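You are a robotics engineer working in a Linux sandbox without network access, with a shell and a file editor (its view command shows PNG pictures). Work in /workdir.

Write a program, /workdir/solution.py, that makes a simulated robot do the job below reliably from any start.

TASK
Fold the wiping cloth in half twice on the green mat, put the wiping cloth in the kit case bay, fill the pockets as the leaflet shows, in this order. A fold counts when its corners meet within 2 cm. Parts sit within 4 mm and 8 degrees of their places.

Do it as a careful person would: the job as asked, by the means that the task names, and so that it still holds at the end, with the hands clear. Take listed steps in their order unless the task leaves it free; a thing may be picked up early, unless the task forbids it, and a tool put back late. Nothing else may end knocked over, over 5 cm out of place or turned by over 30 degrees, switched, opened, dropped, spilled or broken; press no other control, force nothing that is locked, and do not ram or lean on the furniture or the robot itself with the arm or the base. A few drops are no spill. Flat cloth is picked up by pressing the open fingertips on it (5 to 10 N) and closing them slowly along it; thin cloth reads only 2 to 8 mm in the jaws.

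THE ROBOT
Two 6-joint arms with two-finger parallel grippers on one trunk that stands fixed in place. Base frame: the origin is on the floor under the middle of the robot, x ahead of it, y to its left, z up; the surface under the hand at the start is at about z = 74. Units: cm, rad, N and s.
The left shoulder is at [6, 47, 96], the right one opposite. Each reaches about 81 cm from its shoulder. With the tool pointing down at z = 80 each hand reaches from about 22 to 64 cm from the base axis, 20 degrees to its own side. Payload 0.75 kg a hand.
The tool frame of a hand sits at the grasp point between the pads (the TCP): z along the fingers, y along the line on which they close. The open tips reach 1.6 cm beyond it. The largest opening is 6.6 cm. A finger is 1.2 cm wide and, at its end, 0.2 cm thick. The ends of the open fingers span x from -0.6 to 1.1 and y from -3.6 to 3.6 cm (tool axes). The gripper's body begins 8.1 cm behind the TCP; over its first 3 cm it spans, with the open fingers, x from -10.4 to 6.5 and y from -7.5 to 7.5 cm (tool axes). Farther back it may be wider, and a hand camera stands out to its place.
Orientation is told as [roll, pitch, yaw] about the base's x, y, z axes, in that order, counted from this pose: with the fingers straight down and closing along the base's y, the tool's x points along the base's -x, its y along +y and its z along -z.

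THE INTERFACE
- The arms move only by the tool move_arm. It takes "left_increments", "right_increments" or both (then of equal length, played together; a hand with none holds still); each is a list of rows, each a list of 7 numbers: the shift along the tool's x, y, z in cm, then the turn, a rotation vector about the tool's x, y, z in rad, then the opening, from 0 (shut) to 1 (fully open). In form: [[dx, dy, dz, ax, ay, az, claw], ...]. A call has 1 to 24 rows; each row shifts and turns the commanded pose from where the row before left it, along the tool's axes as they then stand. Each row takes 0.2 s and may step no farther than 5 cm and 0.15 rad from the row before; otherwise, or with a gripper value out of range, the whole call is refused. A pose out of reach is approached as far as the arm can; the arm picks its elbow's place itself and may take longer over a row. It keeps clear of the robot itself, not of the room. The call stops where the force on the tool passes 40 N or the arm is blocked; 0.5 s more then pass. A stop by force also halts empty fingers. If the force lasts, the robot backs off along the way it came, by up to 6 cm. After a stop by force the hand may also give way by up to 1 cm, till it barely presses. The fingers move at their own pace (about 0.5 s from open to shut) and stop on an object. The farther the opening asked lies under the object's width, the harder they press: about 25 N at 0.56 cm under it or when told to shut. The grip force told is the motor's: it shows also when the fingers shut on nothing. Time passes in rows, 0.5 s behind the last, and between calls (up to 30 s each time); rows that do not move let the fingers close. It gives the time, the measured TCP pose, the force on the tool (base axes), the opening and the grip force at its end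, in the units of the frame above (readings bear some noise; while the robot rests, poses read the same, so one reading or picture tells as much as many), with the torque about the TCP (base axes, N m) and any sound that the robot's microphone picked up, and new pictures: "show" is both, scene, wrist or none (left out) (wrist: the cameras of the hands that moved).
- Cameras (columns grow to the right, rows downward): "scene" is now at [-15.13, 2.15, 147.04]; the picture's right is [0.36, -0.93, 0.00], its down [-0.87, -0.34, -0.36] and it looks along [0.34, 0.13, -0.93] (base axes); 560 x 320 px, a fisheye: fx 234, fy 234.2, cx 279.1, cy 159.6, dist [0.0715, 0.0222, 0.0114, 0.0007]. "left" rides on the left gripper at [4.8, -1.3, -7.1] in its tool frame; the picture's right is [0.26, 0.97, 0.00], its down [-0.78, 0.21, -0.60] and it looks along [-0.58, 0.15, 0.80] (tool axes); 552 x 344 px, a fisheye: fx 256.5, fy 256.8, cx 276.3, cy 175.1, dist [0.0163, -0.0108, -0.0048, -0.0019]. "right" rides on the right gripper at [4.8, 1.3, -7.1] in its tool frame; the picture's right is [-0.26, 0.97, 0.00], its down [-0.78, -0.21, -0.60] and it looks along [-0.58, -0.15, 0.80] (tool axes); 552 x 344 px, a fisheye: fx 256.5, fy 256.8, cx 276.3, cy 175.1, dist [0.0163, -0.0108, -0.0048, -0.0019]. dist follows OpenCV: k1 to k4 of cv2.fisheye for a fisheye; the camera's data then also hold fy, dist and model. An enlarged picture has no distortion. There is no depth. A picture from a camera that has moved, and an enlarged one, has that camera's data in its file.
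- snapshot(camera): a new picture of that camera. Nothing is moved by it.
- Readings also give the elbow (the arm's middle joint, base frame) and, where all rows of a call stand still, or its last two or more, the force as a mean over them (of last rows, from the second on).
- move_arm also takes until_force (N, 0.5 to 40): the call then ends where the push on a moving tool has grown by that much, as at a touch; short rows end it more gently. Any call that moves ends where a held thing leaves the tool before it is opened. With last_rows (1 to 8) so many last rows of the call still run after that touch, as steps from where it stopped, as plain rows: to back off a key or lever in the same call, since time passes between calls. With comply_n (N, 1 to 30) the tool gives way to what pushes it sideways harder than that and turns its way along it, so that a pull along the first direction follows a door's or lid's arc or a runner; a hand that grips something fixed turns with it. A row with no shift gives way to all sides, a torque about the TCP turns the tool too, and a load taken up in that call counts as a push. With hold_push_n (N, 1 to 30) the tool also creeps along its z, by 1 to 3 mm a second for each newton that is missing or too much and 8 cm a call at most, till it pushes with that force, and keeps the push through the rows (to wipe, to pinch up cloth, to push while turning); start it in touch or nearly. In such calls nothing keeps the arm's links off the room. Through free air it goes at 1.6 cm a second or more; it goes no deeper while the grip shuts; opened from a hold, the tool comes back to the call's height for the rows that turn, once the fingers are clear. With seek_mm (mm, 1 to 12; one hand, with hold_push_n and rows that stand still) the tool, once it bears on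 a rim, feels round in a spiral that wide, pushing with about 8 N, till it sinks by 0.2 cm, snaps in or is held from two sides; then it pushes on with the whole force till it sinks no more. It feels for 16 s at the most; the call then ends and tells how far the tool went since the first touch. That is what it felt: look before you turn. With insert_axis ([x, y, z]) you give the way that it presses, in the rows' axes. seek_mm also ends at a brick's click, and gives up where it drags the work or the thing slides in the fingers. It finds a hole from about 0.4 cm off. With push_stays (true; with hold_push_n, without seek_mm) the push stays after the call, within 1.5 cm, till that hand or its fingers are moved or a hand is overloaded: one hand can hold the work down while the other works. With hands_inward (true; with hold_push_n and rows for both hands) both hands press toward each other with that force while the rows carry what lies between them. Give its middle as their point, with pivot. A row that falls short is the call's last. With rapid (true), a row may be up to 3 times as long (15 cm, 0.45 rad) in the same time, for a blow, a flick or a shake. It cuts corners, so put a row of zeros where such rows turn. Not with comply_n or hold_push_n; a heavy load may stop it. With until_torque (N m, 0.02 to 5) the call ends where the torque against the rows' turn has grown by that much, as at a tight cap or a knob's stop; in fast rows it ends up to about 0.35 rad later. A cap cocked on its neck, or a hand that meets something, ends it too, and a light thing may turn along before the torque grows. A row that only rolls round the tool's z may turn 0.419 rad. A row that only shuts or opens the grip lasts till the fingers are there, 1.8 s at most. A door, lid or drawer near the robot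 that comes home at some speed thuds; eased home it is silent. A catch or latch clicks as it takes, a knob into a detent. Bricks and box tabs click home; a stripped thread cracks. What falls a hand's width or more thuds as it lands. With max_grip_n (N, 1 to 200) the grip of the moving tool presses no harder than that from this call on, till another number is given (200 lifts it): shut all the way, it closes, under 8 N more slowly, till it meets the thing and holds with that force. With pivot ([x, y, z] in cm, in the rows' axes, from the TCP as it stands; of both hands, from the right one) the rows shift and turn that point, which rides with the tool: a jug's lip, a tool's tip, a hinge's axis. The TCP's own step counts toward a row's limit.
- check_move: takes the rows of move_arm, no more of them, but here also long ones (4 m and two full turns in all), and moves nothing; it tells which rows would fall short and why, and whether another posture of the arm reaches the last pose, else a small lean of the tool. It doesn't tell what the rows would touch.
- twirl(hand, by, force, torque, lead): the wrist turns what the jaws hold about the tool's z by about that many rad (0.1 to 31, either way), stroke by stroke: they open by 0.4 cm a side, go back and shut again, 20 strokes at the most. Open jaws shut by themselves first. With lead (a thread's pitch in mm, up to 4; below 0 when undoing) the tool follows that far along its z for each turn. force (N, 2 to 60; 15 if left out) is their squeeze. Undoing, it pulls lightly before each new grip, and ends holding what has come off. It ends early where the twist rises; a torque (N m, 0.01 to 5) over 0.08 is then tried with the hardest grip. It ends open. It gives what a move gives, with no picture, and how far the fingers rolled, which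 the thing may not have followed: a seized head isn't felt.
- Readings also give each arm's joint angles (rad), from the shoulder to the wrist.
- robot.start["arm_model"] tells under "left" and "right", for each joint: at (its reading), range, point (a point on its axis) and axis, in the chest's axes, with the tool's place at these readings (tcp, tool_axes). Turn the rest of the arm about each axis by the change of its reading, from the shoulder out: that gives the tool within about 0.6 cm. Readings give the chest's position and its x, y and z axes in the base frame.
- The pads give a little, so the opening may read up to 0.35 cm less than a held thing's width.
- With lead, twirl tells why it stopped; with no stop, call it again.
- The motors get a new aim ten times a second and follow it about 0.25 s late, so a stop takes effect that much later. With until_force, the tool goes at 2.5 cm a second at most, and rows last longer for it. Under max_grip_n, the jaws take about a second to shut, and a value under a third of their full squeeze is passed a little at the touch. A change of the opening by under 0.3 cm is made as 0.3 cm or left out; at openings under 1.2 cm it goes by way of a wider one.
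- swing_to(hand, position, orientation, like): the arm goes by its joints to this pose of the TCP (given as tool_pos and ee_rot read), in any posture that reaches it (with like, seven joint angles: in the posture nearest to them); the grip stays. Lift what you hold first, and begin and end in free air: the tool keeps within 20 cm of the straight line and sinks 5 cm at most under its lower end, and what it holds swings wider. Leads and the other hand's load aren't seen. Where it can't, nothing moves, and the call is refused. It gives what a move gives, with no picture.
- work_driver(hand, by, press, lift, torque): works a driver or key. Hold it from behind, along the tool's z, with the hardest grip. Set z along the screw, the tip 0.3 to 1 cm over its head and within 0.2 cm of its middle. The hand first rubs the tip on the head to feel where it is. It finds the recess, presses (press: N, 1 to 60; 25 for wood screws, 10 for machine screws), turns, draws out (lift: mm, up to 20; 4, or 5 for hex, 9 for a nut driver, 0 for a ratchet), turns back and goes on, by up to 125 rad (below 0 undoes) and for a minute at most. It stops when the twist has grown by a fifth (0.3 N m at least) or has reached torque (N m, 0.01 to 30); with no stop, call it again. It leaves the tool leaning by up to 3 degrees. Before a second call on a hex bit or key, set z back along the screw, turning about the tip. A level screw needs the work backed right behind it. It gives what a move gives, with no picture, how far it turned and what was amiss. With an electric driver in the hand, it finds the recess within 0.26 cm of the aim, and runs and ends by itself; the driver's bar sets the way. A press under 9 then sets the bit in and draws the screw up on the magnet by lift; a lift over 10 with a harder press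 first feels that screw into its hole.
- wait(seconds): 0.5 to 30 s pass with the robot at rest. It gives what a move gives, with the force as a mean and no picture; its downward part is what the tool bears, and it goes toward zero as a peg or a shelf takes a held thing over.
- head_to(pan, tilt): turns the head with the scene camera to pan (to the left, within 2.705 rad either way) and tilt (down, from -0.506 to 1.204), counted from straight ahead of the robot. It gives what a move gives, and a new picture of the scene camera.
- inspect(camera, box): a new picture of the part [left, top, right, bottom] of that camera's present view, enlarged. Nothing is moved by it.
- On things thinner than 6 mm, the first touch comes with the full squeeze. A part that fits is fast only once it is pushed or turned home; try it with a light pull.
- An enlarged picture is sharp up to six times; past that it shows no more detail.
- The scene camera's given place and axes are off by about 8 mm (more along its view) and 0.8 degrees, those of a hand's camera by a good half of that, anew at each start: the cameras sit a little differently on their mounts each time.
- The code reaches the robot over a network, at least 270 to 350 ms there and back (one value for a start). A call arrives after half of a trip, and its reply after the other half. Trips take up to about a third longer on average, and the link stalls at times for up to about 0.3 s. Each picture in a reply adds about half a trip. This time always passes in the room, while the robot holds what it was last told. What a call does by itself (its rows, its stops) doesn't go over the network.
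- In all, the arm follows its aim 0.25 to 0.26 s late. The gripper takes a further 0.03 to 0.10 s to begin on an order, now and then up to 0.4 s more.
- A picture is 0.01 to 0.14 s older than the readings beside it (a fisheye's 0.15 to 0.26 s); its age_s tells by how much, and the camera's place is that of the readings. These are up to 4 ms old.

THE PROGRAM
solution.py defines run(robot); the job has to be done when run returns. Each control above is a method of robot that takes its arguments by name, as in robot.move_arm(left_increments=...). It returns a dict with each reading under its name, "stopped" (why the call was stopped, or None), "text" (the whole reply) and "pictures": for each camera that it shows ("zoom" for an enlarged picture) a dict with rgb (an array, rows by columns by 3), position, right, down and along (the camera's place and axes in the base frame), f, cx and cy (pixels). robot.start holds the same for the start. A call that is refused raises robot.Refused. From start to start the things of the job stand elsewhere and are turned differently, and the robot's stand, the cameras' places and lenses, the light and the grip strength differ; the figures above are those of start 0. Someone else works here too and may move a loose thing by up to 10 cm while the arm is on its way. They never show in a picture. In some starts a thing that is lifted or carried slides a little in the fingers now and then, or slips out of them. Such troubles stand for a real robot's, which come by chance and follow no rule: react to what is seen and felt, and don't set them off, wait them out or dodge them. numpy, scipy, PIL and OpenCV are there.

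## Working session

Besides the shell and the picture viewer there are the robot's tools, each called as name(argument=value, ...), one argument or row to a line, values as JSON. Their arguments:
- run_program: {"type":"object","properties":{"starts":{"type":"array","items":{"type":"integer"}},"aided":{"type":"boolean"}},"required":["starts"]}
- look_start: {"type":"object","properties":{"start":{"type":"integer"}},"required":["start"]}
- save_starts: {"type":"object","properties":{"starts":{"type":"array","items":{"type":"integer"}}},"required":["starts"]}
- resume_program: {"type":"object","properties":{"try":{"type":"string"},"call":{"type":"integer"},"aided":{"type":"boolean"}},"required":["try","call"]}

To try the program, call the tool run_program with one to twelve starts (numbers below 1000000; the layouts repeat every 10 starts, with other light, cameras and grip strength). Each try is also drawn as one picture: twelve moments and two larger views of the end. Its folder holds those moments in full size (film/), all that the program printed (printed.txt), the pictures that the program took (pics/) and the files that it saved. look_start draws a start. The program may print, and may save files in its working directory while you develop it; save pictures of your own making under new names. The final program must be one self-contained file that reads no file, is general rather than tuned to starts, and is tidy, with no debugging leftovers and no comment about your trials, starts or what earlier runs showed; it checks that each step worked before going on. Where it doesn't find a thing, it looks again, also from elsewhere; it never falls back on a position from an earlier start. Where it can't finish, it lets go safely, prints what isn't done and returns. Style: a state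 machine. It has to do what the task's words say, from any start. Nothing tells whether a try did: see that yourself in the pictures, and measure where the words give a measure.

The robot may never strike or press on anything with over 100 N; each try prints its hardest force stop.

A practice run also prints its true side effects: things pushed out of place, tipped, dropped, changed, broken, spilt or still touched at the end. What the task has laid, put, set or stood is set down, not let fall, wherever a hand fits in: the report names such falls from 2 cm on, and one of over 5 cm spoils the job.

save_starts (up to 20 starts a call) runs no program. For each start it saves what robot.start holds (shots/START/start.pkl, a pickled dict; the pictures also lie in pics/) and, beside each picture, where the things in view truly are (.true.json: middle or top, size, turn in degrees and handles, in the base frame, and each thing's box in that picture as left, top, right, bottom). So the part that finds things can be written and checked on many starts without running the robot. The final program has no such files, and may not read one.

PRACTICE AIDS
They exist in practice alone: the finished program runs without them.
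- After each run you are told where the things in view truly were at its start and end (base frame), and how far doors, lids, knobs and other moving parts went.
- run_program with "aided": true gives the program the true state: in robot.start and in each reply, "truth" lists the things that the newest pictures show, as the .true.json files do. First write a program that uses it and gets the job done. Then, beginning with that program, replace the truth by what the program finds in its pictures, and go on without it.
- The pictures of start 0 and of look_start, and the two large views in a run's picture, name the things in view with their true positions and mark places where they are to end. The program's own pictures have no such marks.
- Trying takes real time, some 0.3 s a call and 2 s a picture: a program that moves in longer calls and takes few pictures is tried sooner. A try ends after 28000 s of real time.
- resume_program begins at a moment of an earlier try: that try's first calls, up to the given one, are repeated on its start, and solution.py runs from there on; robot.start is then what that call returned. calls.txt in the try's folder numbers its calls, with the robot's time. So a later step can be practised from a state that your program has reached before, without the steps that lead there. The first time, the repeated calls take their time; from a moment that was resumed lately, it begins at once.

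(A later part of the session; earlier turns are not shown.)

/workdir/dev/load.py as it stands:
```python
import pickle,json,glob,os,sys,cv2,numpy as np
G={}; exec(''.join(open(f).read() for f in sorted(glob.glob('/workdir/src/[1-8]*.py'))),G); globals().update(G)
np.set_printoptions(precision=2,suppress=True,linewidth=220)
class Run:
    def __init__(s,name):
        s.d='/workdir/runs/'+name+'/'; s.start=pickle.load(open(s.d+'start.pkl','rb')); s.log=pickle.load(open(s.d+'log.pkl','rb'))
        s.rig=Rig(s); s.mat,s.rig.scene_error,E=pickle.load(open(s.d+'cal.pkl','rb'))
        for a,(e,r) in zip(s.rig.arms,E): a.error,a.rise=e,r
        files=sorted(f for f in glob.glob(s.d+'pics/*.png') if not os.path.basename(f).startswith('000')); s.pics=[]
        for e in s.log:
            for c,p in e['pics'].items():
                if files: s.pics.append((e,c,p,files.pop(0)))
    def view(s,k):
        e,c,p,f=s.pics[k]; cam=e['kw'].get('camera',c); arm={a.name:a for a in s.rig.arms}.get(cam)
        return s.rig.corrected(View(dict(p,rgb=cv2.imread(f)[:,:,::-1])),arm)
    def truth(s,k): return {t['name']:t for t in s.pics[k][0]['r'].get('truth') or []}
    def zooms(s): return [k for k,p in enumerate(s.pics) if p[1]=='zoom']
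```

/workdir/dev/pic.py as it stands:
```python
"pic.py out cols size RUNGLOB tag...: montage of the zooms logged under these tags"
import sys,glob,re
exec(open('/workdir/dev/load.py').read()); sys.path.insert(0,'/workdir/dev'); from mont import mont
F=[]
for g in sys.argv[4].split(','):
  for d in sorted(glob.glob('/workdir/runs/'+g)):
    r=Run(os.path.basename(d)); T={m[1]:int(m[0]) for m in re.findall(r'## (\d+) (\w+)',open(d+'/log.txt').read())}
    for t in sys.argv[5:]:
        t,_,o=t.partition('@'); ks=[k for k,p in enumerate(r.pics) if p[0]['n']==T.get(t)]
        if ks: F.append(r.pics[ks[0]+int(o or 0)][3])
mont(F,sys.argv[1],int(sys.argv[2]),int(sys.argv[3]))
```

View /workdir/view/a.png

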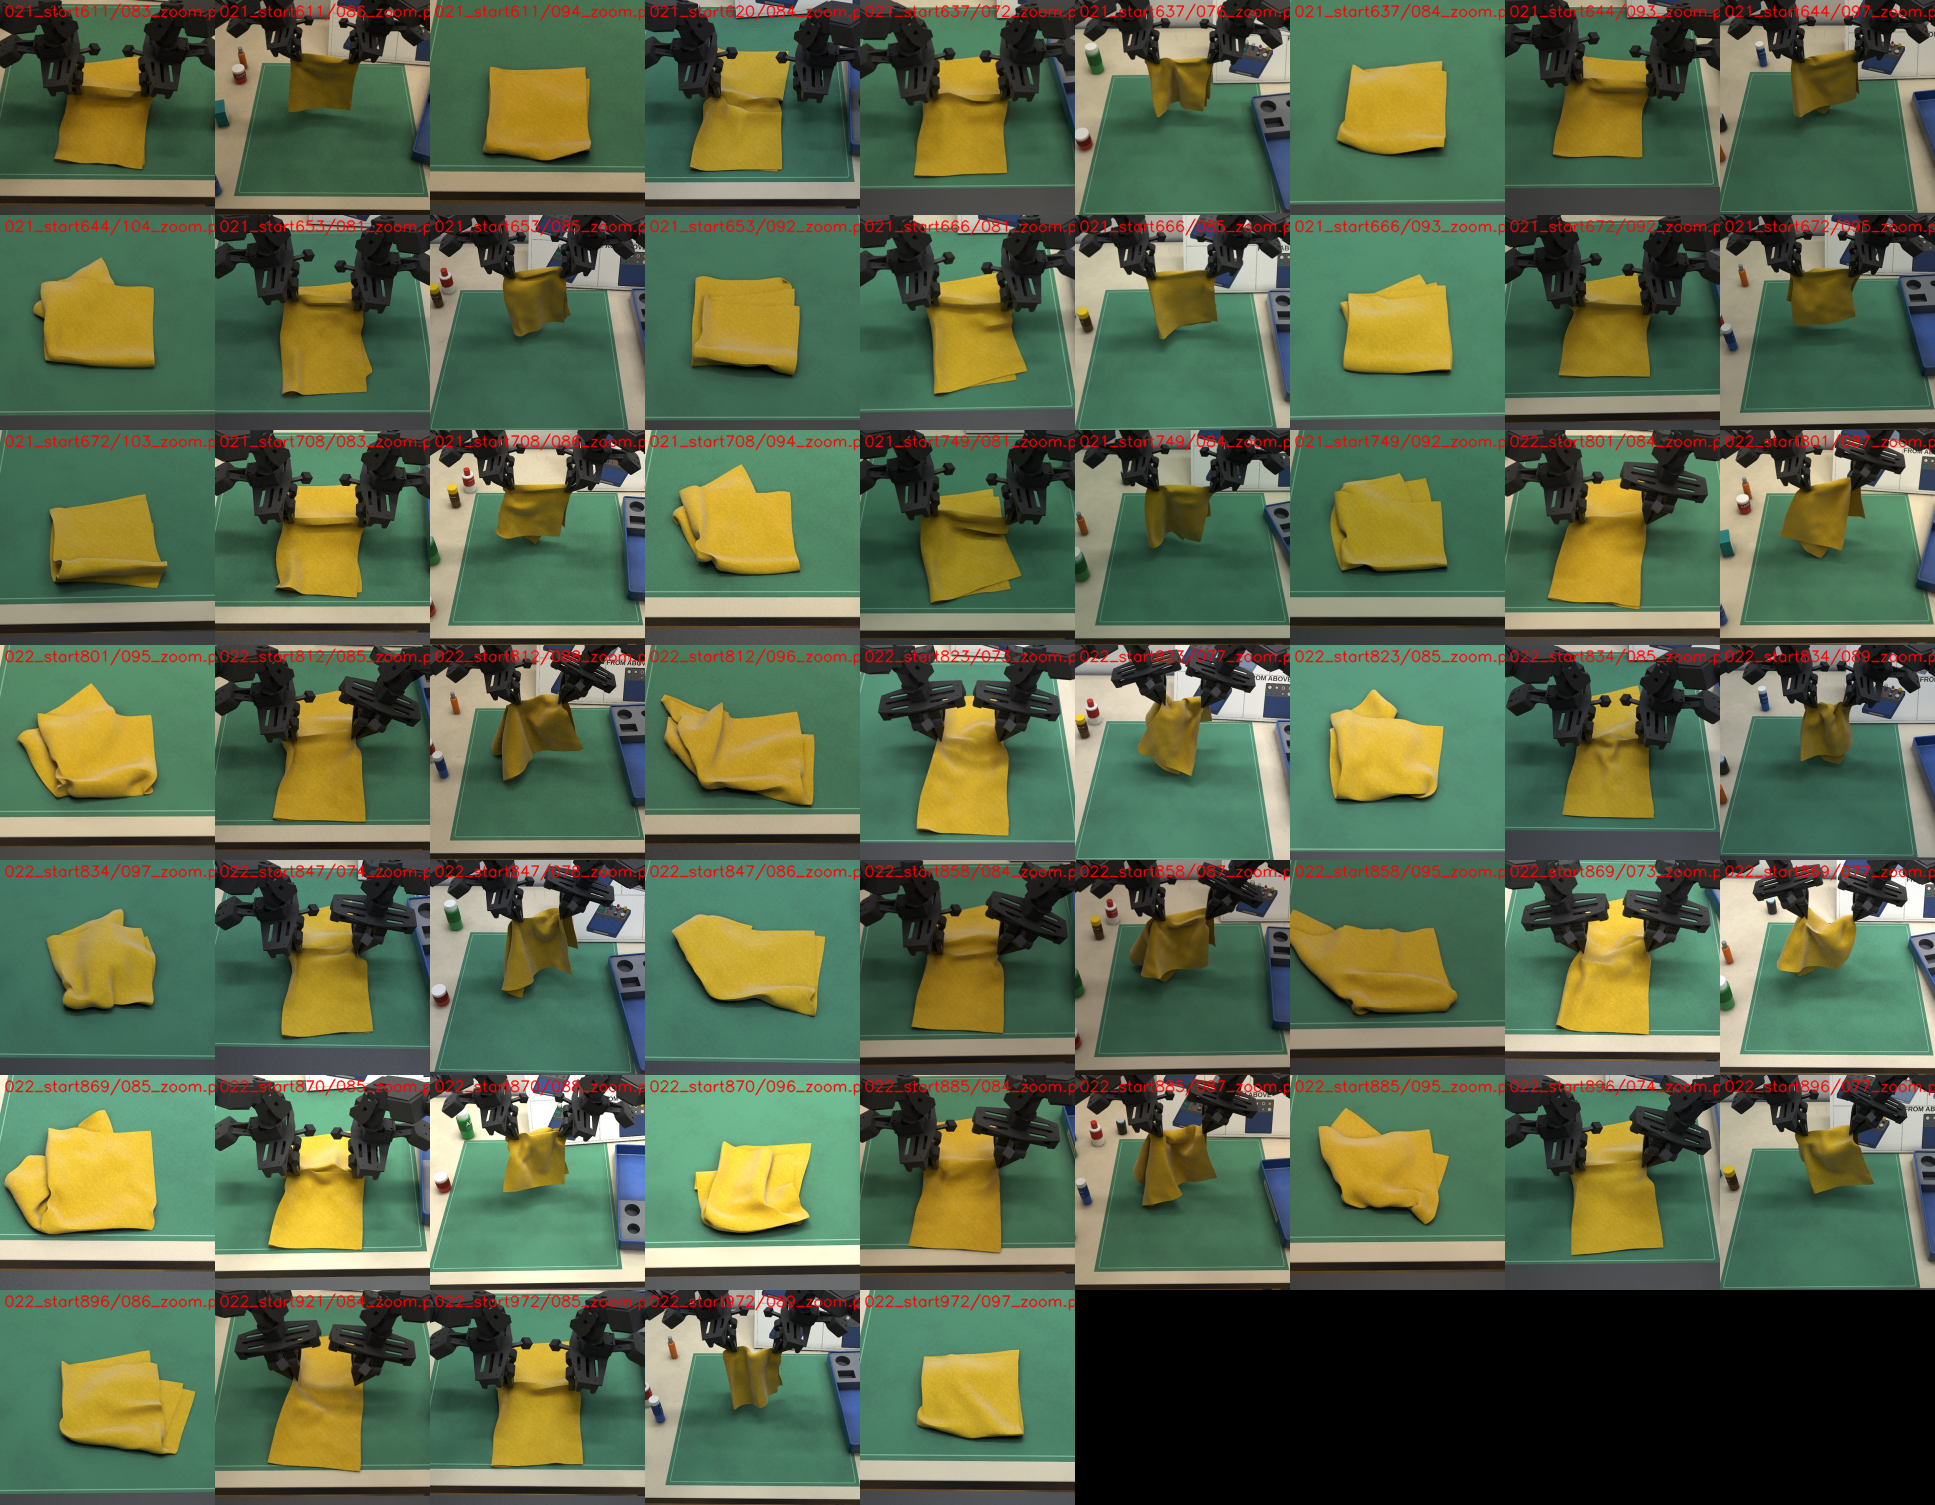

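```bash
cd /workdir && for d in runs/021_* runs/022_* runs/023_*; do echo ${d:5} $(grep -m1 'VAR' $d/log.txt | cut -c1-30) $(grep 'LIFT' $d/log.txt | sed -n 3,4p | sed 's/.* LIFT[0-9]* \(.\).*gap \([0-9.]*\).*/\1\2/' | tr '\n' ' ') $(grep 'MISS1' $d/log.txt | tail -1| cut -c1-50) $(grep -m1 'MISS2' $d/log.txt | cut -c1-64); done; grep -n "^def main" -A32 runs/022_start801/solution.py | cut -c1-250;  grep -n "^def main" -A22 runs/023_start301/solution.py | cut -c1-250
```

```text
021_start605 VAR 1.0 12 0
021_start611 VAR 2.0 12 0 r0.33 l0.39 MISS1 [-0.9 -0.3] [-1.2 0.3] MISS2 [[1.5, -0.1], [-0.2, 0.7], [-0.9, -0.7], [-0.4, -0.1]] pai
021_start620 VAR 1.0 20 0 r0.0 l0.17 MISS1 [-0.7 -0.2] [-0.8 -0.5]
021_start637 VAR 2.0 20 0 r0.25 l0.28 MISS1 [-0.7 -0.2] [-1.3 0. ] MISS2 [[1.6, -0.2], [0.4, 1.2], [-1.2, -0.4], [-0.8, -0.8]] pair
021_start644 VAR 1.0 12 1 r0.59 l0.35 MISS1 [-0.5 0. ] [-0.9 -0.5] MISS2 [[4.4, 3.2], [1.7, 6.5], [-3.9, -3.9], [-2.2, -5.7]] pairs
021_start653 VAR 2.0 12 1 r0.47 l0.3 MISS1 [-2.2 -0.3] [-3.9 -1.1] MISS2 [[0.1, -0.6], [1.3, 1.2], [2.0, 0.5], [-3.4, -1.3]] pairs
021_start666 VAR 1.0 20 1 r0.4 l0.9 MISS1 [-0.9 -0.5] [-1.3 -0.5] MISS2 [[-0.3, -1.5], [2.2, 2.7], [0.4, 0.0], [-2.2, -1.4]] pairs
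021_start672 VAR 2.0 20 1 r0.48 l0.36 MISS1 [-0.3 -0.2] [-0.9 0.1] MISS2 [[3.3, 0.4], [-2.6, -0.0], [-2.4, -0.6], [1.8, 0.3]] pairs
021_start708 VAR 1.0 12 0 r1.03 l0.38 MISS1 [-1.2 -0.1] [-1.8 1.2] MISS2 [[5.8, 3.0], [-2.8, 5.7], [-2.6, -3.2], [-0.4, -5.4]] pair
021_start749 VAR 1.0 12 1 r0.29 l0.29 MISS1 [-0.9 -0.5] [-1.8 -1.2] MISS2 [[1.9, 2.8], [1.6, 3.2], [0.6, -1.8], [-4.1, -4.2]] pairs
022_start801 VAR A 0 r0.13 l0.29 MISS1 [-0.4 -0.3] [-0.3 0. ] MISS2 [[6.8, 3.8], [-5.9, 3.8], [-0.7, -1.2], [-0.1, -6.3]] pair
022_start812 VAR B 0 r0.23 l0.21 MISS1 [-0.4 -0.2] [-0.6 0.3] MISS2 [[4.9, 14.3], [-2.4, 5.5], [-3.6, -11.1], [1.0, -8.6]] pai
022_start823 VAR C 0 r0.12 l0.19 MISS1 [-1.7 -0.2] [-1.8 0. ] MISS2 [[7.4, 6.1], [0.0, 1.8], [-8.5, -1.2], [1.1, -6.7]] pairs
022_start834 VAR F 0 r0.23 l0.26 MISS1 [-0.9 -0.2] [-1.3 0. ] MISS2 [[3.7, 1.4], [-1.2, 3.4], [-2.0, -3.0], [-0.3, -2.0]] pair
022_start847 VAR A 1 r0.21 l0.23 MISS1 [-0.7 -0.2] [-1. -0.4] MISS2 [[-0.7, 9.1], [-2.8, 7.0], [1.2, -9.0], [2.4, -7.2]] pairs
022_start858 VAR B 1 r0.34 l0.23 MISS1 [-1. -0.1] [-1.1 -0.2] MISS2 [[4.3, 14.4], [-3.6, 3.7], [-0.8, -8.8], [0.1, -9.3]] pair
022_start869 VAR C 1 r0.15 l0.19 MISS1 [-1.9 -1.7] [-2.5 -0.9] MISS2 [[6.6, 0.3], [-6.0, 10.8], [-3.4, -3.4], [2.7, -7.7]] pair
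022_start870 VAR F 1 r0.35 l0.3 MISS1 [-0.7 -0.5] [-0.2 -0.7] MISS2 [[4.5, -2.0], [-2.3, 0.8], [-4.0, 0.4], [1.8, 0.8]] pairs
022_start885 VAR A 0 r0.18 l0.16 MISS1 [-0.7 -0.5] [-1.4 0.4] MISS2 [[6.7, 8.5], [-4.7, 6.9], [-3.9, -9.2], [1.8, -6.1]] pairs
022_start896 VAR B 0 r0.27 l0.23 MISS1 [-0.8 -0.4] [-1.3 -0.9] MISS2 [[4.5, 3.4], [-2.3, -1.8], [-3.9, -3.8], [1.6, 2.3]] pairs
022_start921 VAR C 0 r0.0 l0.21 MISS1 [-0.7 -0.2] [-0.7 0.1]
022_start972 VAR F 1 r0.35 l0.17 MISS1 [-0.2 -0.3] [-0.4 0.1] MISS2 [[1.0, -0.4], [0.2, 0.2], [-0.7, 0.4], [-0.4, -0.0]] pairs
023_start301 VAR 1.5 4.6 r0.0 l0.0 MISS1 [3.8 0.4] [ 0.6 -0.4]
023_start309 VAR 1.5 4.6
023_start310 VAR 2.5 4.6 r0.0 l0.0 MISS1 [ 3.7 -0.7] [ 0.3 -0.4]
023_start312 VAR 2.5 4.6 r0.0 l0.0 MISS1 [ 0.8 -0.3] [ 0.5 -0.2]
023_start323 VAR 3.3 4.6 r0.22 l0.44 MISS1 [2.4 3.8] [0.8 0. ] MISS2 [[-0.0, -2.8], [-1.3, -1.1], [-0.0, -0.2], [1.4, 4.1]] pai
023_start325 VAR 3.3 4.6 r0.27 l0.37 MISS1 [0.6 0.9] [0.3 0.2] MISS2 [[-0.4, -3.8], [0.2, -4.4], [4.2, 5.8], [-3.9, 2.4]] pairs
023_start334 VAR 1.5 6 r0.81 l0.19 MISS1 [-0.8 1.9] [-1.1 -4.1] MISS2 [[0.4, -7.9], [3.1, -6.6], [2.2, 7.2], [-5.6, 7.2]] pairs
023_start336 VAR 1.5 6 r0.0 l0.0 MISS1 [ 3.7 -0.3] [ 0.6 -0.7]
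023_start341 VAR 2.5 6 r0.4 l0.32 MISS1 [0.7 0.7] [0.6 0.4] MISS2 [[-1.7, -0.9], [-0.2, -0.5], [1.3, 0.0], [0.6, 1.4]] pairs
023_start347 VAR 2.5 6 r0.0 l0.0 MISS1 [ 4.1 -0.2] [ 0.6 -0.8]
023_start352 VAR 3.3 6 r0.38 l0.35 MISS1 [0.7 0.4] [0.7 0.4] MISS2 [[-2.0, -2.3], [1.1, 0.6], [2.2, 2.3], [-1.2, -0.5]] pairs
023_start358 VAR 3.3 6 r0.36 l0.4 MISS1 [1.2 0.7] [0.9 0.6] MISS2 [[-3.2, -2.8], [1.3, 0.9], [2.9, 2.1], [-0.9, -0.1]] pairs
844:def main(robot):
845-    rig=Rig(robot); mat=survey(rig); L,R=rig.arms; v=NO//10%10; Y=[7,2,2,3,3,2,3,4.5,2,2][NO%10]
846-    kind='ABCF'[v%4]; tv=v//4%2; note('VAR',kind,tv)
847-    C=first_fold(rig,mat,Y)
848-    if C is None: return
849-    x=unit((C[0]+C[3]-C[1]-C[2])*[1,1,0]); y=np.cross(UP,x); c=C.mean(0); lo,hi=scan(rig,c,y,-4,22,z=74.3,w=44); note('edges',lo,hi)
850-    fr=lambda a,p,op:gather_plan(tipped(at(p,74.35),leaned(a,at(p,74.35),heading(x)+1.571*a.side,.22)),op)
851-    P={R:fr(R,c+y*(lo+2),5.2),L:fr(L,c+y*(hi-1.8),5.2 if kind=='F' else 4.3)}; deep={R:2.3,L:2.3 if kind=='F' else 1.85}; d=np.array([-1.,0,0]); ways={R:d,L:d}
852-    if kind in 'ABC': P[R]=scoop_plan(R,c+y*lo,y,heading(x),4.2,.8 if kind=='B' else .45,.15,.5 if kind=='B' else .3); deep[R]=.6; ways[R]=-y
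853-    if kind=='C': P[L]=scoop_plan(L,c+y*hi,-y,heading(x),4.2,.45,.2,.3); deep[L]=.6; ways[L]=y
854-    rig.move({a:[a.upright([38,a.side*25,97],0),Pose(at(p[0][0].p+y*a.side*8,90),p[0][0].R)] for a,p in P.items()},opening=4.2)
855-    close_along(rig,P,12 if kind=='F' else 8)
856-    T={a:tip_of(a) for a in P}; T={a:T[a]-x*((T[a]-c)@x) for a in P}
857-    if not lay2(rig,T,{a:P[a][0][-1].R for a in P},deep,d,-heading(x),np.array([max(mat[0]-18,30),Y,0]),'2'): return
858-    release(rig,ways); rig.move({a:[Pose(at(a.pose.p+[3,10*a.side,0],94),a.pose.R),a.upright([36,30*a.side,98],0),a.upright([34,33*a.side,98],-.8*a.side)] for a in rig.arms})
859-    C=cloth(rig,'fold2',np.array([38,Y,74]),30); note('MISS2',(C-C.mean(0))[:,:2].round(1).tolist(),spread(C))
860-    c=C.mean(0)-[7.5,0,0]; y=np.array([0,1.,0]); lo,hi=scan(rig,c,y,-5,22,z=74.3); e=c+y*lo
861-    P={R:scoop_plan(R,e,y,0,6.0,[.8,1.3][tv],0,.55,1.2)}; g=P[R][0][0]
862-    rig.move({R:[Pose(at(g.p,88),g.R)]},opening=6)
863-    close_along(rig,P,10); low_drag(rig,-y,2)
917:def main(robot):
918-    rig=Rig(robot); mat=survey(rig); L,R=rig.arms; v=NO//10%10; Y=[7,2,2,3,3,2,3,4.5,2,2][NO%10]
919-    inset=[1.5,2.5,3.3][v%3]; op=[4.6,6][v//3%2]; note('VAR',inset,op)
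920-    C=first_fold(rig,mat,Y)
921-    if C is None: return
922-    x=-unit((C[0]+C[3]-C[1]-C[2])*[1,1,0]); y=np.cross(UP,x); c=C.mean(0); lo,hi=scan(rig,c,y,-4,22,z=74.3,w=44); note('edges',lo,hi)
923-    T={R:at(c+y*(lo+inset),74.35),L:at(c+y*(hi-1.8),74.35)}; d=np.array([-1.,0,0])
924-    P={a:gather_plan(tipped(T[a],leaned(a,T[a],heading(x)+1.571*a.side,.22)),op) for a in T}
925-    rig.move({a:[a.upright([38,a.side*25,97],0),Pose(at(p[0][0].p+y*a.side*8,90),p[0][0].R)] for a,p in P.items()},opening=op)
926-    close_along(rig,P,11)
927-    if not lay(rig,T,{a:P[a][0][-1].R for a in P},op/2-.6,d,-heading(x),np.array([max(mat[0]-18,30),Y,0]),'2'): return
928-    release(rig,{R:d,L:d}); rig.move({a:[Pose(at(a.pose.p+[3,10*a.side,0],94),a.pose.R),a.upright([36,30*a.side,98],0),a.upright([34,33*a.side,98],-.8*a.side)] for a in rig.arms})
929-    C=cloth(rig,'fold2',np.array([38,Y,74]),30); note('MISS2',(C-C.mean(0))[:,:2].round(1).tolist(),spread(C))
930-    c=C.mean(0)-[7.5,0,0]; y=np.array([0,1.,0]); lo,hi=scan(rig,c,y,-5,22,z=74.3); e=c+y*lo
931-    P={R:scoop_plan(R,e,y,0,6.6,1.3,0,.55,.9)}; g=P[R][0][0]
932-    rig.move({R:[Pose(at(g.p,88),g.R)]},opening=6.6)
933-    close_along(rig,P,10); low_drag(rig,-y,2)
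```

```bash
cd /workdir && for d in runs/031_* runs/030_*; do echo ${d:5} $(grep MISS1 $d/log.txt | cut -c7-34 | sed 's/seen.*//') $(grep '## .* start' $d/log.txt | cut -c1-100 | sed 's/.*start//') $(grep -m1 seen $d/log.txt | cut -c1-28); done; sed -n 1,40p runs/031_start622/log.txt | cut -c1-200
```

```text
031_start600 [ 0.2 -0.7] [ 0.5 -0.6] [-1. -0.3] [-2.7 0.1] [[30.6, 25.3, 74.1], [33.3, -6.9, 74.1], [65.5, -4.9, 74.1], [62.9, 27.3, 74.1]] 1.0 74. seen [48.32 9.77 0. ] 33.
031_start611 [ 0.4 -1. ] [-0.2 -0.9] [-1.2 -0.4] [-0.6 0.2] [[30.6, 15.3, 74.1], [33.2, -16.9, 74.1], [65.5, -14.9, 74.1], [62.9, 17.3, 74.1]] 1.0 7 seen [48.2 0.1 0. ] 33.814
031_start622 [ 0.3 -0.9] [ 0.5 -0.8] [-1. -0.4] [-1.1 -0.3] [[28.0, 17.2, 74.1], [31.8, -14.9, 74.1], [63.9, -11.7, 74.1], [60.1, 20.4, 74.1]] 1.0 7 seen [46.07 2.49 0. ] 33.
031_start633 [ 0.1 -0.8] [ 0.3 -0.6] [-0.9 -0.2] [-1.7 0.1] [[24.3, 23.9, 74.1], [22.4, -8.4, 74.1], [54.5, -10.9, 74.1], [56.5, 21.3, 74.1]] 1.0 74 seen [38.92 6.25 0. ] 33.
031_start645 [ 0.4 -0.4] [ 0.6 -0.3] [-0.5 -0.4] [-0.9 0.1] [[34.1, 20.3, 74.1], [34.7, -12.0, 74.1], [67.0, -12.1, 74.1], [66.5, 20.2, 74.1]] 1.0 7 seen [51.56 4.05 0. ] 33.
031_start656 [ 0.2 -0.9] [ 0.4 -0.6] [-1. -0.4] [-1.6 0.7] [[24.7, 23.4, 74.1], [28.5, -8.7, 74.1], [60.6, -5.5, 74.1], [56.8, 26.6, 74.1]] 1.0 74. seen [42.83 8.39 0. ] 33.
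031_start667 [ 0.1 -0.8] [ 0.4 -0.7] [-0.9 -0.2] [-0.8 -0.4] [[25.6, 20.3, 74.1], [28.3, -11.9, 74.1], [60.5, -9.9, 74.1], [57.9, 22.3, 74.1]] 1.0 74 seen [43.17 5.1 0. ] 33.
031_start678 [ 0.2 -0.8] [ 0.3 -0.6] [-1. -0.3] [-1.2 0.3] [[30.6, 15.3, 74.1], [33.2, -16.9, 74.1], [65.5, -14.9, 74.1], [62.9, 17.3, 74.1]] 1.0 7 seen [48.75 0.21 0. ] 33.
031_start689 [ 0. -0.6] [ 0.5 -0.4] [-0.7 -0.1] [-0.4 -0.5] [[30.2, 17.8, 74.1], [26.3, -14.3, 74.1], [58.3, -18.8, 74.1], [62.2, 13.3, 74.1]] 1.0 7 seen [44.84 -0.83 0. ] 33.
031_start690 [ 0.4 -0.9] [ 0.2 -0.8] [-1.1 -0.5] [-0.7 -0.3] [[30.6, 25.4, 74.1], [33.3, -6.9, 74.1], [65.5, -4.9, 74.1], [62.9, 27.3, 74.1]] 1.0 74. seen [48.25 9.81 0. ] 33.
031_start701 [ 0.2 -0.9] [ 0. -0.8] [-1.1 -0.3] [-1.2 0.2] [[30.6, 15.3, 74.1], [33.2, -16.9, 74.1], [65.5, -14.9, 74.1], [62.9, 17.3, 74.1]] 1.0 7 seen [48.2 0.01 0. ] 33.
031_start713 [ 0.6 -1. ] [ 0.2 -1. ] [-1.1 -0.7] [-1.8 0.5] [[24.2, 23.9, 74.1], [22.4, -8.4, 74.1], [54.5, -10.9, 74.1], [56.5, 21.3, 74.1]] 1.0 74 seen [38.84 6.23 0. ] 33.
030_start201 [ 0.2 -0.8] [ 0.1 -0.8] [-1. -0.2] [-0.5 -0.1] [[30.6, 15.3, 74.1], [33.2, -16.9, 74.1], [65.5, -14.9, 74.1], [62.9, 17.3, 74.1]] 1.0 7 seen [48.21 0.02 0. ] 33.
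030_start211 [ 0. -0.7] [ 0.3 -0.6] [-0.9 -0.1] [-1.3 -0.5] [[30.6, 15.3, 74.1], [33.2, -16.9, 74.1], [65.5, -14.9, 74.1], [62.9, 17.3, 74.1]] 1.0 7 seen [48.38 0.04 0. ] 33.
030_start222 [ 0.2 -0.8] [ 0.4 -0.9] [-1.1 -0.3] [-1. -0.1] [[28.0, 17.2, 74.1], [31.8, -14.9, 74.1], [63.9, -11.7, 74.1], [60.1, 20.4, 74.1]] 1.0 7 seen [46.12 2.65 0. ] 33.
030_start233 [ 0.3 -0.8] [ 0.3 -0.7] [-0.9 -0.3] [-0.4 -0.2] [[24.3, 23.9, 74.1], [22.4, -8.4, 74.1], [54.5, -10.9, 74.1], [56.5, 21.3, 74.1]] 1.0 74 seen [38.91 6.31 0. ] 33.
030_start245 [ 0.4 -0.7] [ 0.7 -0.4] [-0.7 -0.4] [-1.2 0. ] [[34.1, 20.3, 74.1], [34.7, -12.0, 74.1], [67.0, -12.1, 74.1], [66.5, 20.2, 74.1]] 1.0 7 seen [51.33 3.82 0. ] 33.
030_start256 [ 0.2 -0.9] [ 0.3 -0.9] [-1.1 -0.3] [-0.6 -0.3] [[24.7, 23.4, 74.1], [28.5, -8.7, 74.1], [60.6, -5.4, 74.1], [56.8, 26.6, 74.1]] 1.0 74. seen [42.96 8.33 0. ] 33.
030_start268 [-0.1 -0.5] [ 0.4 -0.4] [-0.7 -0.1] [-0.7 -0.1] [[30.6, 15.3, 74.1], [33.2, -16.9, 74.1], [65.5, -14.9, 74.1], [62.9, 17.3, 74.1]] 1.0 7 seen [48.72 0.26 0. ] 33.
030_start279 [ 0.3 -0.8] [ 0. -0.5] [-0.9 -0.3] [-0.5 0. ] [[30.2, 17.8, 74.1], [26.3, -14.3, 74.1], [58.3, -18.8, 74.1], [62.2, 13.3, 74.1]] 1.0 7 seen [44.8 -0.9 0. ] 33.561
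030_start281 [ 0. -0.6] [ 0.6 -0.4] [-0.7 -0.2] [-1.2 0. ] [[30.6, 15.4, 74.1], [33.3, -16.9, 74.1], [65.5, -14.9, 74.1], [62.9, 17.3, 74.1]] 1.0 7 seen [48.05 0. 0. ] 33.
030_start293 [ 0.2 -1.2] [-0.2 -1.2] [-1.1 -0.4] [-2.2 1. ] [[24.3, 23.9, 74.1], [22.4, -8.4, 74.1], [54.5, -10.9, 74.1], [56.5, 21.3, 74.1]] 1.0 74 seen [38.95 6.2 0. ] 33.
030_start305 [ 0.4 -1. ] [ 0.5 -0.4] [-1. -0.4] [-0.8 -0.1] [[34.1, 20.3, 74.1], [34.7, -12.0, 74.1], [67.0, -12.0, 74.1], [66.4, 20.3, 74.1]] 1.0 7 seen [51.32 3.66 0. ] 33.
030_start316 [-0.1 -0.8] [ 0.4 -0.4] [-0.9 0. ] [-0.5 0. ] [[24.7, 23.4, 74.1], [28.5, -8.7, 74.1], [60.6, -5.5, 74.1], [56.8, 26.6, 74.1]] 1.0 74. seen [42.88 8.44 0. ] 33.
mat [48.37  0.05  0.47] 0.47541666666666665 0.785 rise -0.008181601777214848 dq [ 0.75  0.16 -0.57 -1.21  2.23  3.01] [ 1.19 -0.33  0.52 -3.1  -1.68 -5.32]
VAR {'op2': 4.4, 'hem': 3.8000000000000003, 'thick2': 0.2, 'force2': 7, 'iron': 4, 'strokes': ((12, 10), (6.5, 5.3), (2.2, 1.6)), 'op3': 4.5, 'thick3': 0.25}
## 23 start [[28.0, 17.2, 74.1], [31.8, -14.9, 74.1], [63.9, -11.7, 74.1], [60.1, 20.4, 74.1]] 1.0 74.3 pairs [32.3 32.3 32.3 32.3] diag [46.1 45.2] xy 46.1
seen [46.07  2.49  0.  ] 33.641693115234375 32.993896484375 1029.8474999999999
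30 LIFT l [43.12 17.03 80.09] tilt [-2.2  1.5] F [-0.5 -2.6 -4. ] Tx -0.10 gap 0.24 22.9
30 LIFT r [ 46.45 -11.33  79.72] tilt [-2.3 -1.8] F [-0.6  2.1 -2.8] Tx 0.11 gap 0.21 22.7
## 39 fold1 [[50.7, 18.3, 74.1], [50.0, -14.1, 74.1], [50.5, -14.9, 74.2], [51.0, 17.4, 74.3]] 0.54 75.6 pairs [ 1.   0.9 32.4 32.3] diag [33.2 31.5] xy 33.2
MISS1 [ 0.3 -0.9] [ 0.5 -0.8]
## 49 turned [[54.6, -6.6, 74.1], [25.4, -8.7, 74.1], [24.3, -9.0, 74.2], [53.6, -7.0, 74.2]] 0.51 77.1 pairs [ 1.1  1.1 29.3 29.4] diag [30.4 28.3] xy 30.4
MISS1 [-1.  -0.4] [-1.1 -0.3] seen [54.2 -6.4] [24.05 -8.65] 0.05
depth [np.float64(2.6), np.float64(2.7)]
58 LIFT r [50.32 -4.86 77.86] tilt [-6.2 29. ] F [ 7.1  6.7 -3.3] Tx 0.12 gap 0.3 4.0
58 LIFT l [48.82  7.21 77.46] tilt [ -3.9 -29.2] F [ 6.5 -5.5 -3.2] Tx -0.16 gap 0.24 5.0
## 59 lift2 [[50.5, -7.1, 77.2], [24.6, -8.0, 74.1], [23.5, -8.1, 74.1], [50.2, -5.0, 78.9]] 0.45 78.9 pairs [ 2.7  1.1 26.1 27.3] diag [27.2 26.2] xy 27.0
## 61 top2 [[52.6, -7.6, 86.7], [31.9, -8.1, 74.1], [30.8, -8.2, 74.1], [52.7, -5.4, 88.3]] 0.39 88.3 pairs [ 2.7  1.1 24.2 26.3] diag [25.2 25.3] xy 22.1
## 63 up2 [[45.4, -7.6, 84.5], [31.9, -8.1, 74.1], [30.8, -8.2, 74.1], [45.3, -5.4, 86.2]] 0.34 86.2 pairs [ 2.8  1.1 17.  19.1] diag [17.9 18.3] xy 14.8
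shift [-2.85 -1.    0.  ] yaw 0.05
## 67 laid2 [[34.0, -8.8, 76.5], [31.8, -8.1, 74.1], [30.7, -8.2, 74.1], [33.8, -6.8, 78.1]] 0.29 78.1 pairs [2.6 1.1 3.3 5.3] diag [4.1 4.7] xy 3.4
tip [ 3.58  2.65 75.79]
## 72 fold2 [[32.1, -8.7, 74.6], [31.4, -8.2, 74.1], [30.3, -8.2, 74.1], [30.4, -8.3, 74.6]] 0.29 76.3 pairs [1.7 1.1 1.  0.5] diag [1.9 1.1] xy 1.9
MISS2 [[1.2, -0.5, 0.6], [0.5, 0.0, 0.1], [-0.6, 0.0, 0.1], [-0.5, -0.1, 0.6]] pairs [1.7 1.1 1.  0.5] diag [1.9 1.1] xy 1.9
## 80 iron0 [[32.3, -8.6, 74.7], [31.6, -8.1, 74.1], [30.4, -8.1, 74.1], [30.5, -8.2, 74.6]] 0.28 76.3 pairs [1.8 1.2 1.  0.5] diag [2.1 1.2] xy 2.0
## 82 iron1 [[29.7, -9.6, 76.0], [29.0, -8.9, 74.1], [27.9, -8.7, 74.1], [28.2, -9.0, 74.5]] 0.28 76.3 pairs [2.2 1.1 2.1 0.6] diag [2.8 0.9] xy 2.0
## 90 iron2 [[28.1, -7.0, 74.7], [27.9, -6.5, 74.1], [26.9, -6.1, 74.1], [26.7, -6.2, 74.5]] 0.27 76.4 pairs [1.6 1.1 0.8 0.5] diag [1.6 1.3] xy 1.6
## 94 ironed [[26.7, -4.8, 74.6], [26.5, -4.1, 74.1], [25.4, -3.7, 74.1], [25.2, -3.8, 74.5]] 0.28 76.3 pairs [1.8 1.2 0.9 0.5] diag [1.8 1.4] xy 1.8
MISSP [[1.0, -0.6, 0.6], [0.6, 0.0, 0.1], [-0.6, -0.0, 0.1], [-0.7, -0.2, 0.5]] pairs [1.8 1.2 0.9 0.5] diag [1.8 1.4] xy 1.8
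## 104 twisted [[34.9, -0.6, 74.6], [35.5, -0.1, 74.1], [35.4, 1.0, 74.1], [35.2, 1.1, 74.5]] 0.28 76.3 pairs [1.7 1.1 0.9 0.5] diag [1.7 1.3] xy 1.7
MISST [[-1.0, 0.6, 0.6], [-0.6, -0.0, 0.1], [0.6, 0.0, 0.1], [0.7, 0.2, 0.5]] pairs [1.7 1.1 0.9 0.5] diag [1.7 1.3] xy 1.7 -0.08
depth 3.123079726351279
112 LIFT r [ 43.47 -12.67  78.07] tilt [-4.3 15.2] F [ 4.   4.3 -1.4] Tx 0.02 gap 1.02 22.3
## 113 lift3 [[34.3, -2.2, 74.6], [34.8, -1.1, 74.1], [34.6, 0.1, 74.1], [34.4, -0.2, 74.5]] 0.26 78.6 pairs [2.  1.2 1.3 0.5] diag [2.4 1.1] xy 2.3
## 116 half3 [[36.8, -18.2, 76.6], [38.9, -14.1, 74.1], [39.0, -12.9, 74.1], [38.8, -14.1, 74.5]] 0.25 82.8 pairs [5.  1.2 5.2 1.3] diag [6.3 0.4] xy 5.7
## 118 in3 [[37.0, -29.7, 74.6], [38.8, -24.4, 74.5], [39.0, -22.9, 74.6], [39.0, -24.4, 74.9]] 0.28 80.0 pairs [5.7 1.5 5.6 1.5] diag [7.1 0.4] xy 7.1
## 123 bay [[36.9, -29.5, 74.6], [38.8, -24.3, 74.5], [39.1, -22.8, 74.6], [39.0, -24.2, 74.9]] 0.31 77.4 pairs [5.7 1.5 5.5 1.4] diag [7.1 0.5] xy 7.1
MISS3 [[-5.8, 2.4, 0.6], [-0.7, 0.2, 0.5], [0.7, -0.2, 0.6], [-0.7, -0.0, 0.9]] pairs [5.7 1.5 5.5 1.4] diag [7.1 0.5] xy 7.1 0.31 case [0. 0. 0.]
wall 582.9409077167511
```

```bash
cd /workdir && python3 dev/pic.py view/a.png 6 300 '031_start6[0-5]*' fold1 turned; grep -h '## .* turned' runs/031_*/log.txt | sed 's/.*\]\]//' | cut -c1-50
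```

```text
 0.49 77.2 pairs [ 1.   2.7 25.9 27.6] diag [28.6 
 0.51 76.6 pairs [ 1.3  1.1 30.5 29.9] diag [31.1 
 0.51 77.1 pairs [ 1.1  1.1 29.3 29.4] diag [30.4 
 0.5 76.3 pairs [ 0.9  2.  28.  28.8] diag [29.7 2
 0.52 75.6 pairs [ 0.6  1.1 30.6 31. ] diag [31.5 
 0.5 75.8 pairs [ 1.1  1.7 31.2 31.8] diag [32.8 3
 0.51 76.1 pairs [ 0.9  0.9 30.4 30.3] diag [31.2 
 0.52 75.6 pairs [ 1.   1.3 31.2 31.5] diag [32.5 
 0.5 75.8 pairs [ 0.7  0.6 30.8 30.5] diag [31.2 3
 0.51 77.3 pairs [ 1.2  0.8 29.1 28.7] diag [29.8 
 0.5 75.8 pairs [ 1.2  1.2 31.6 31.7] diag [32.8 3
 0.52 75.7 pairs [ 1.3  1.9 31.2 31.9] diag [33.  
```

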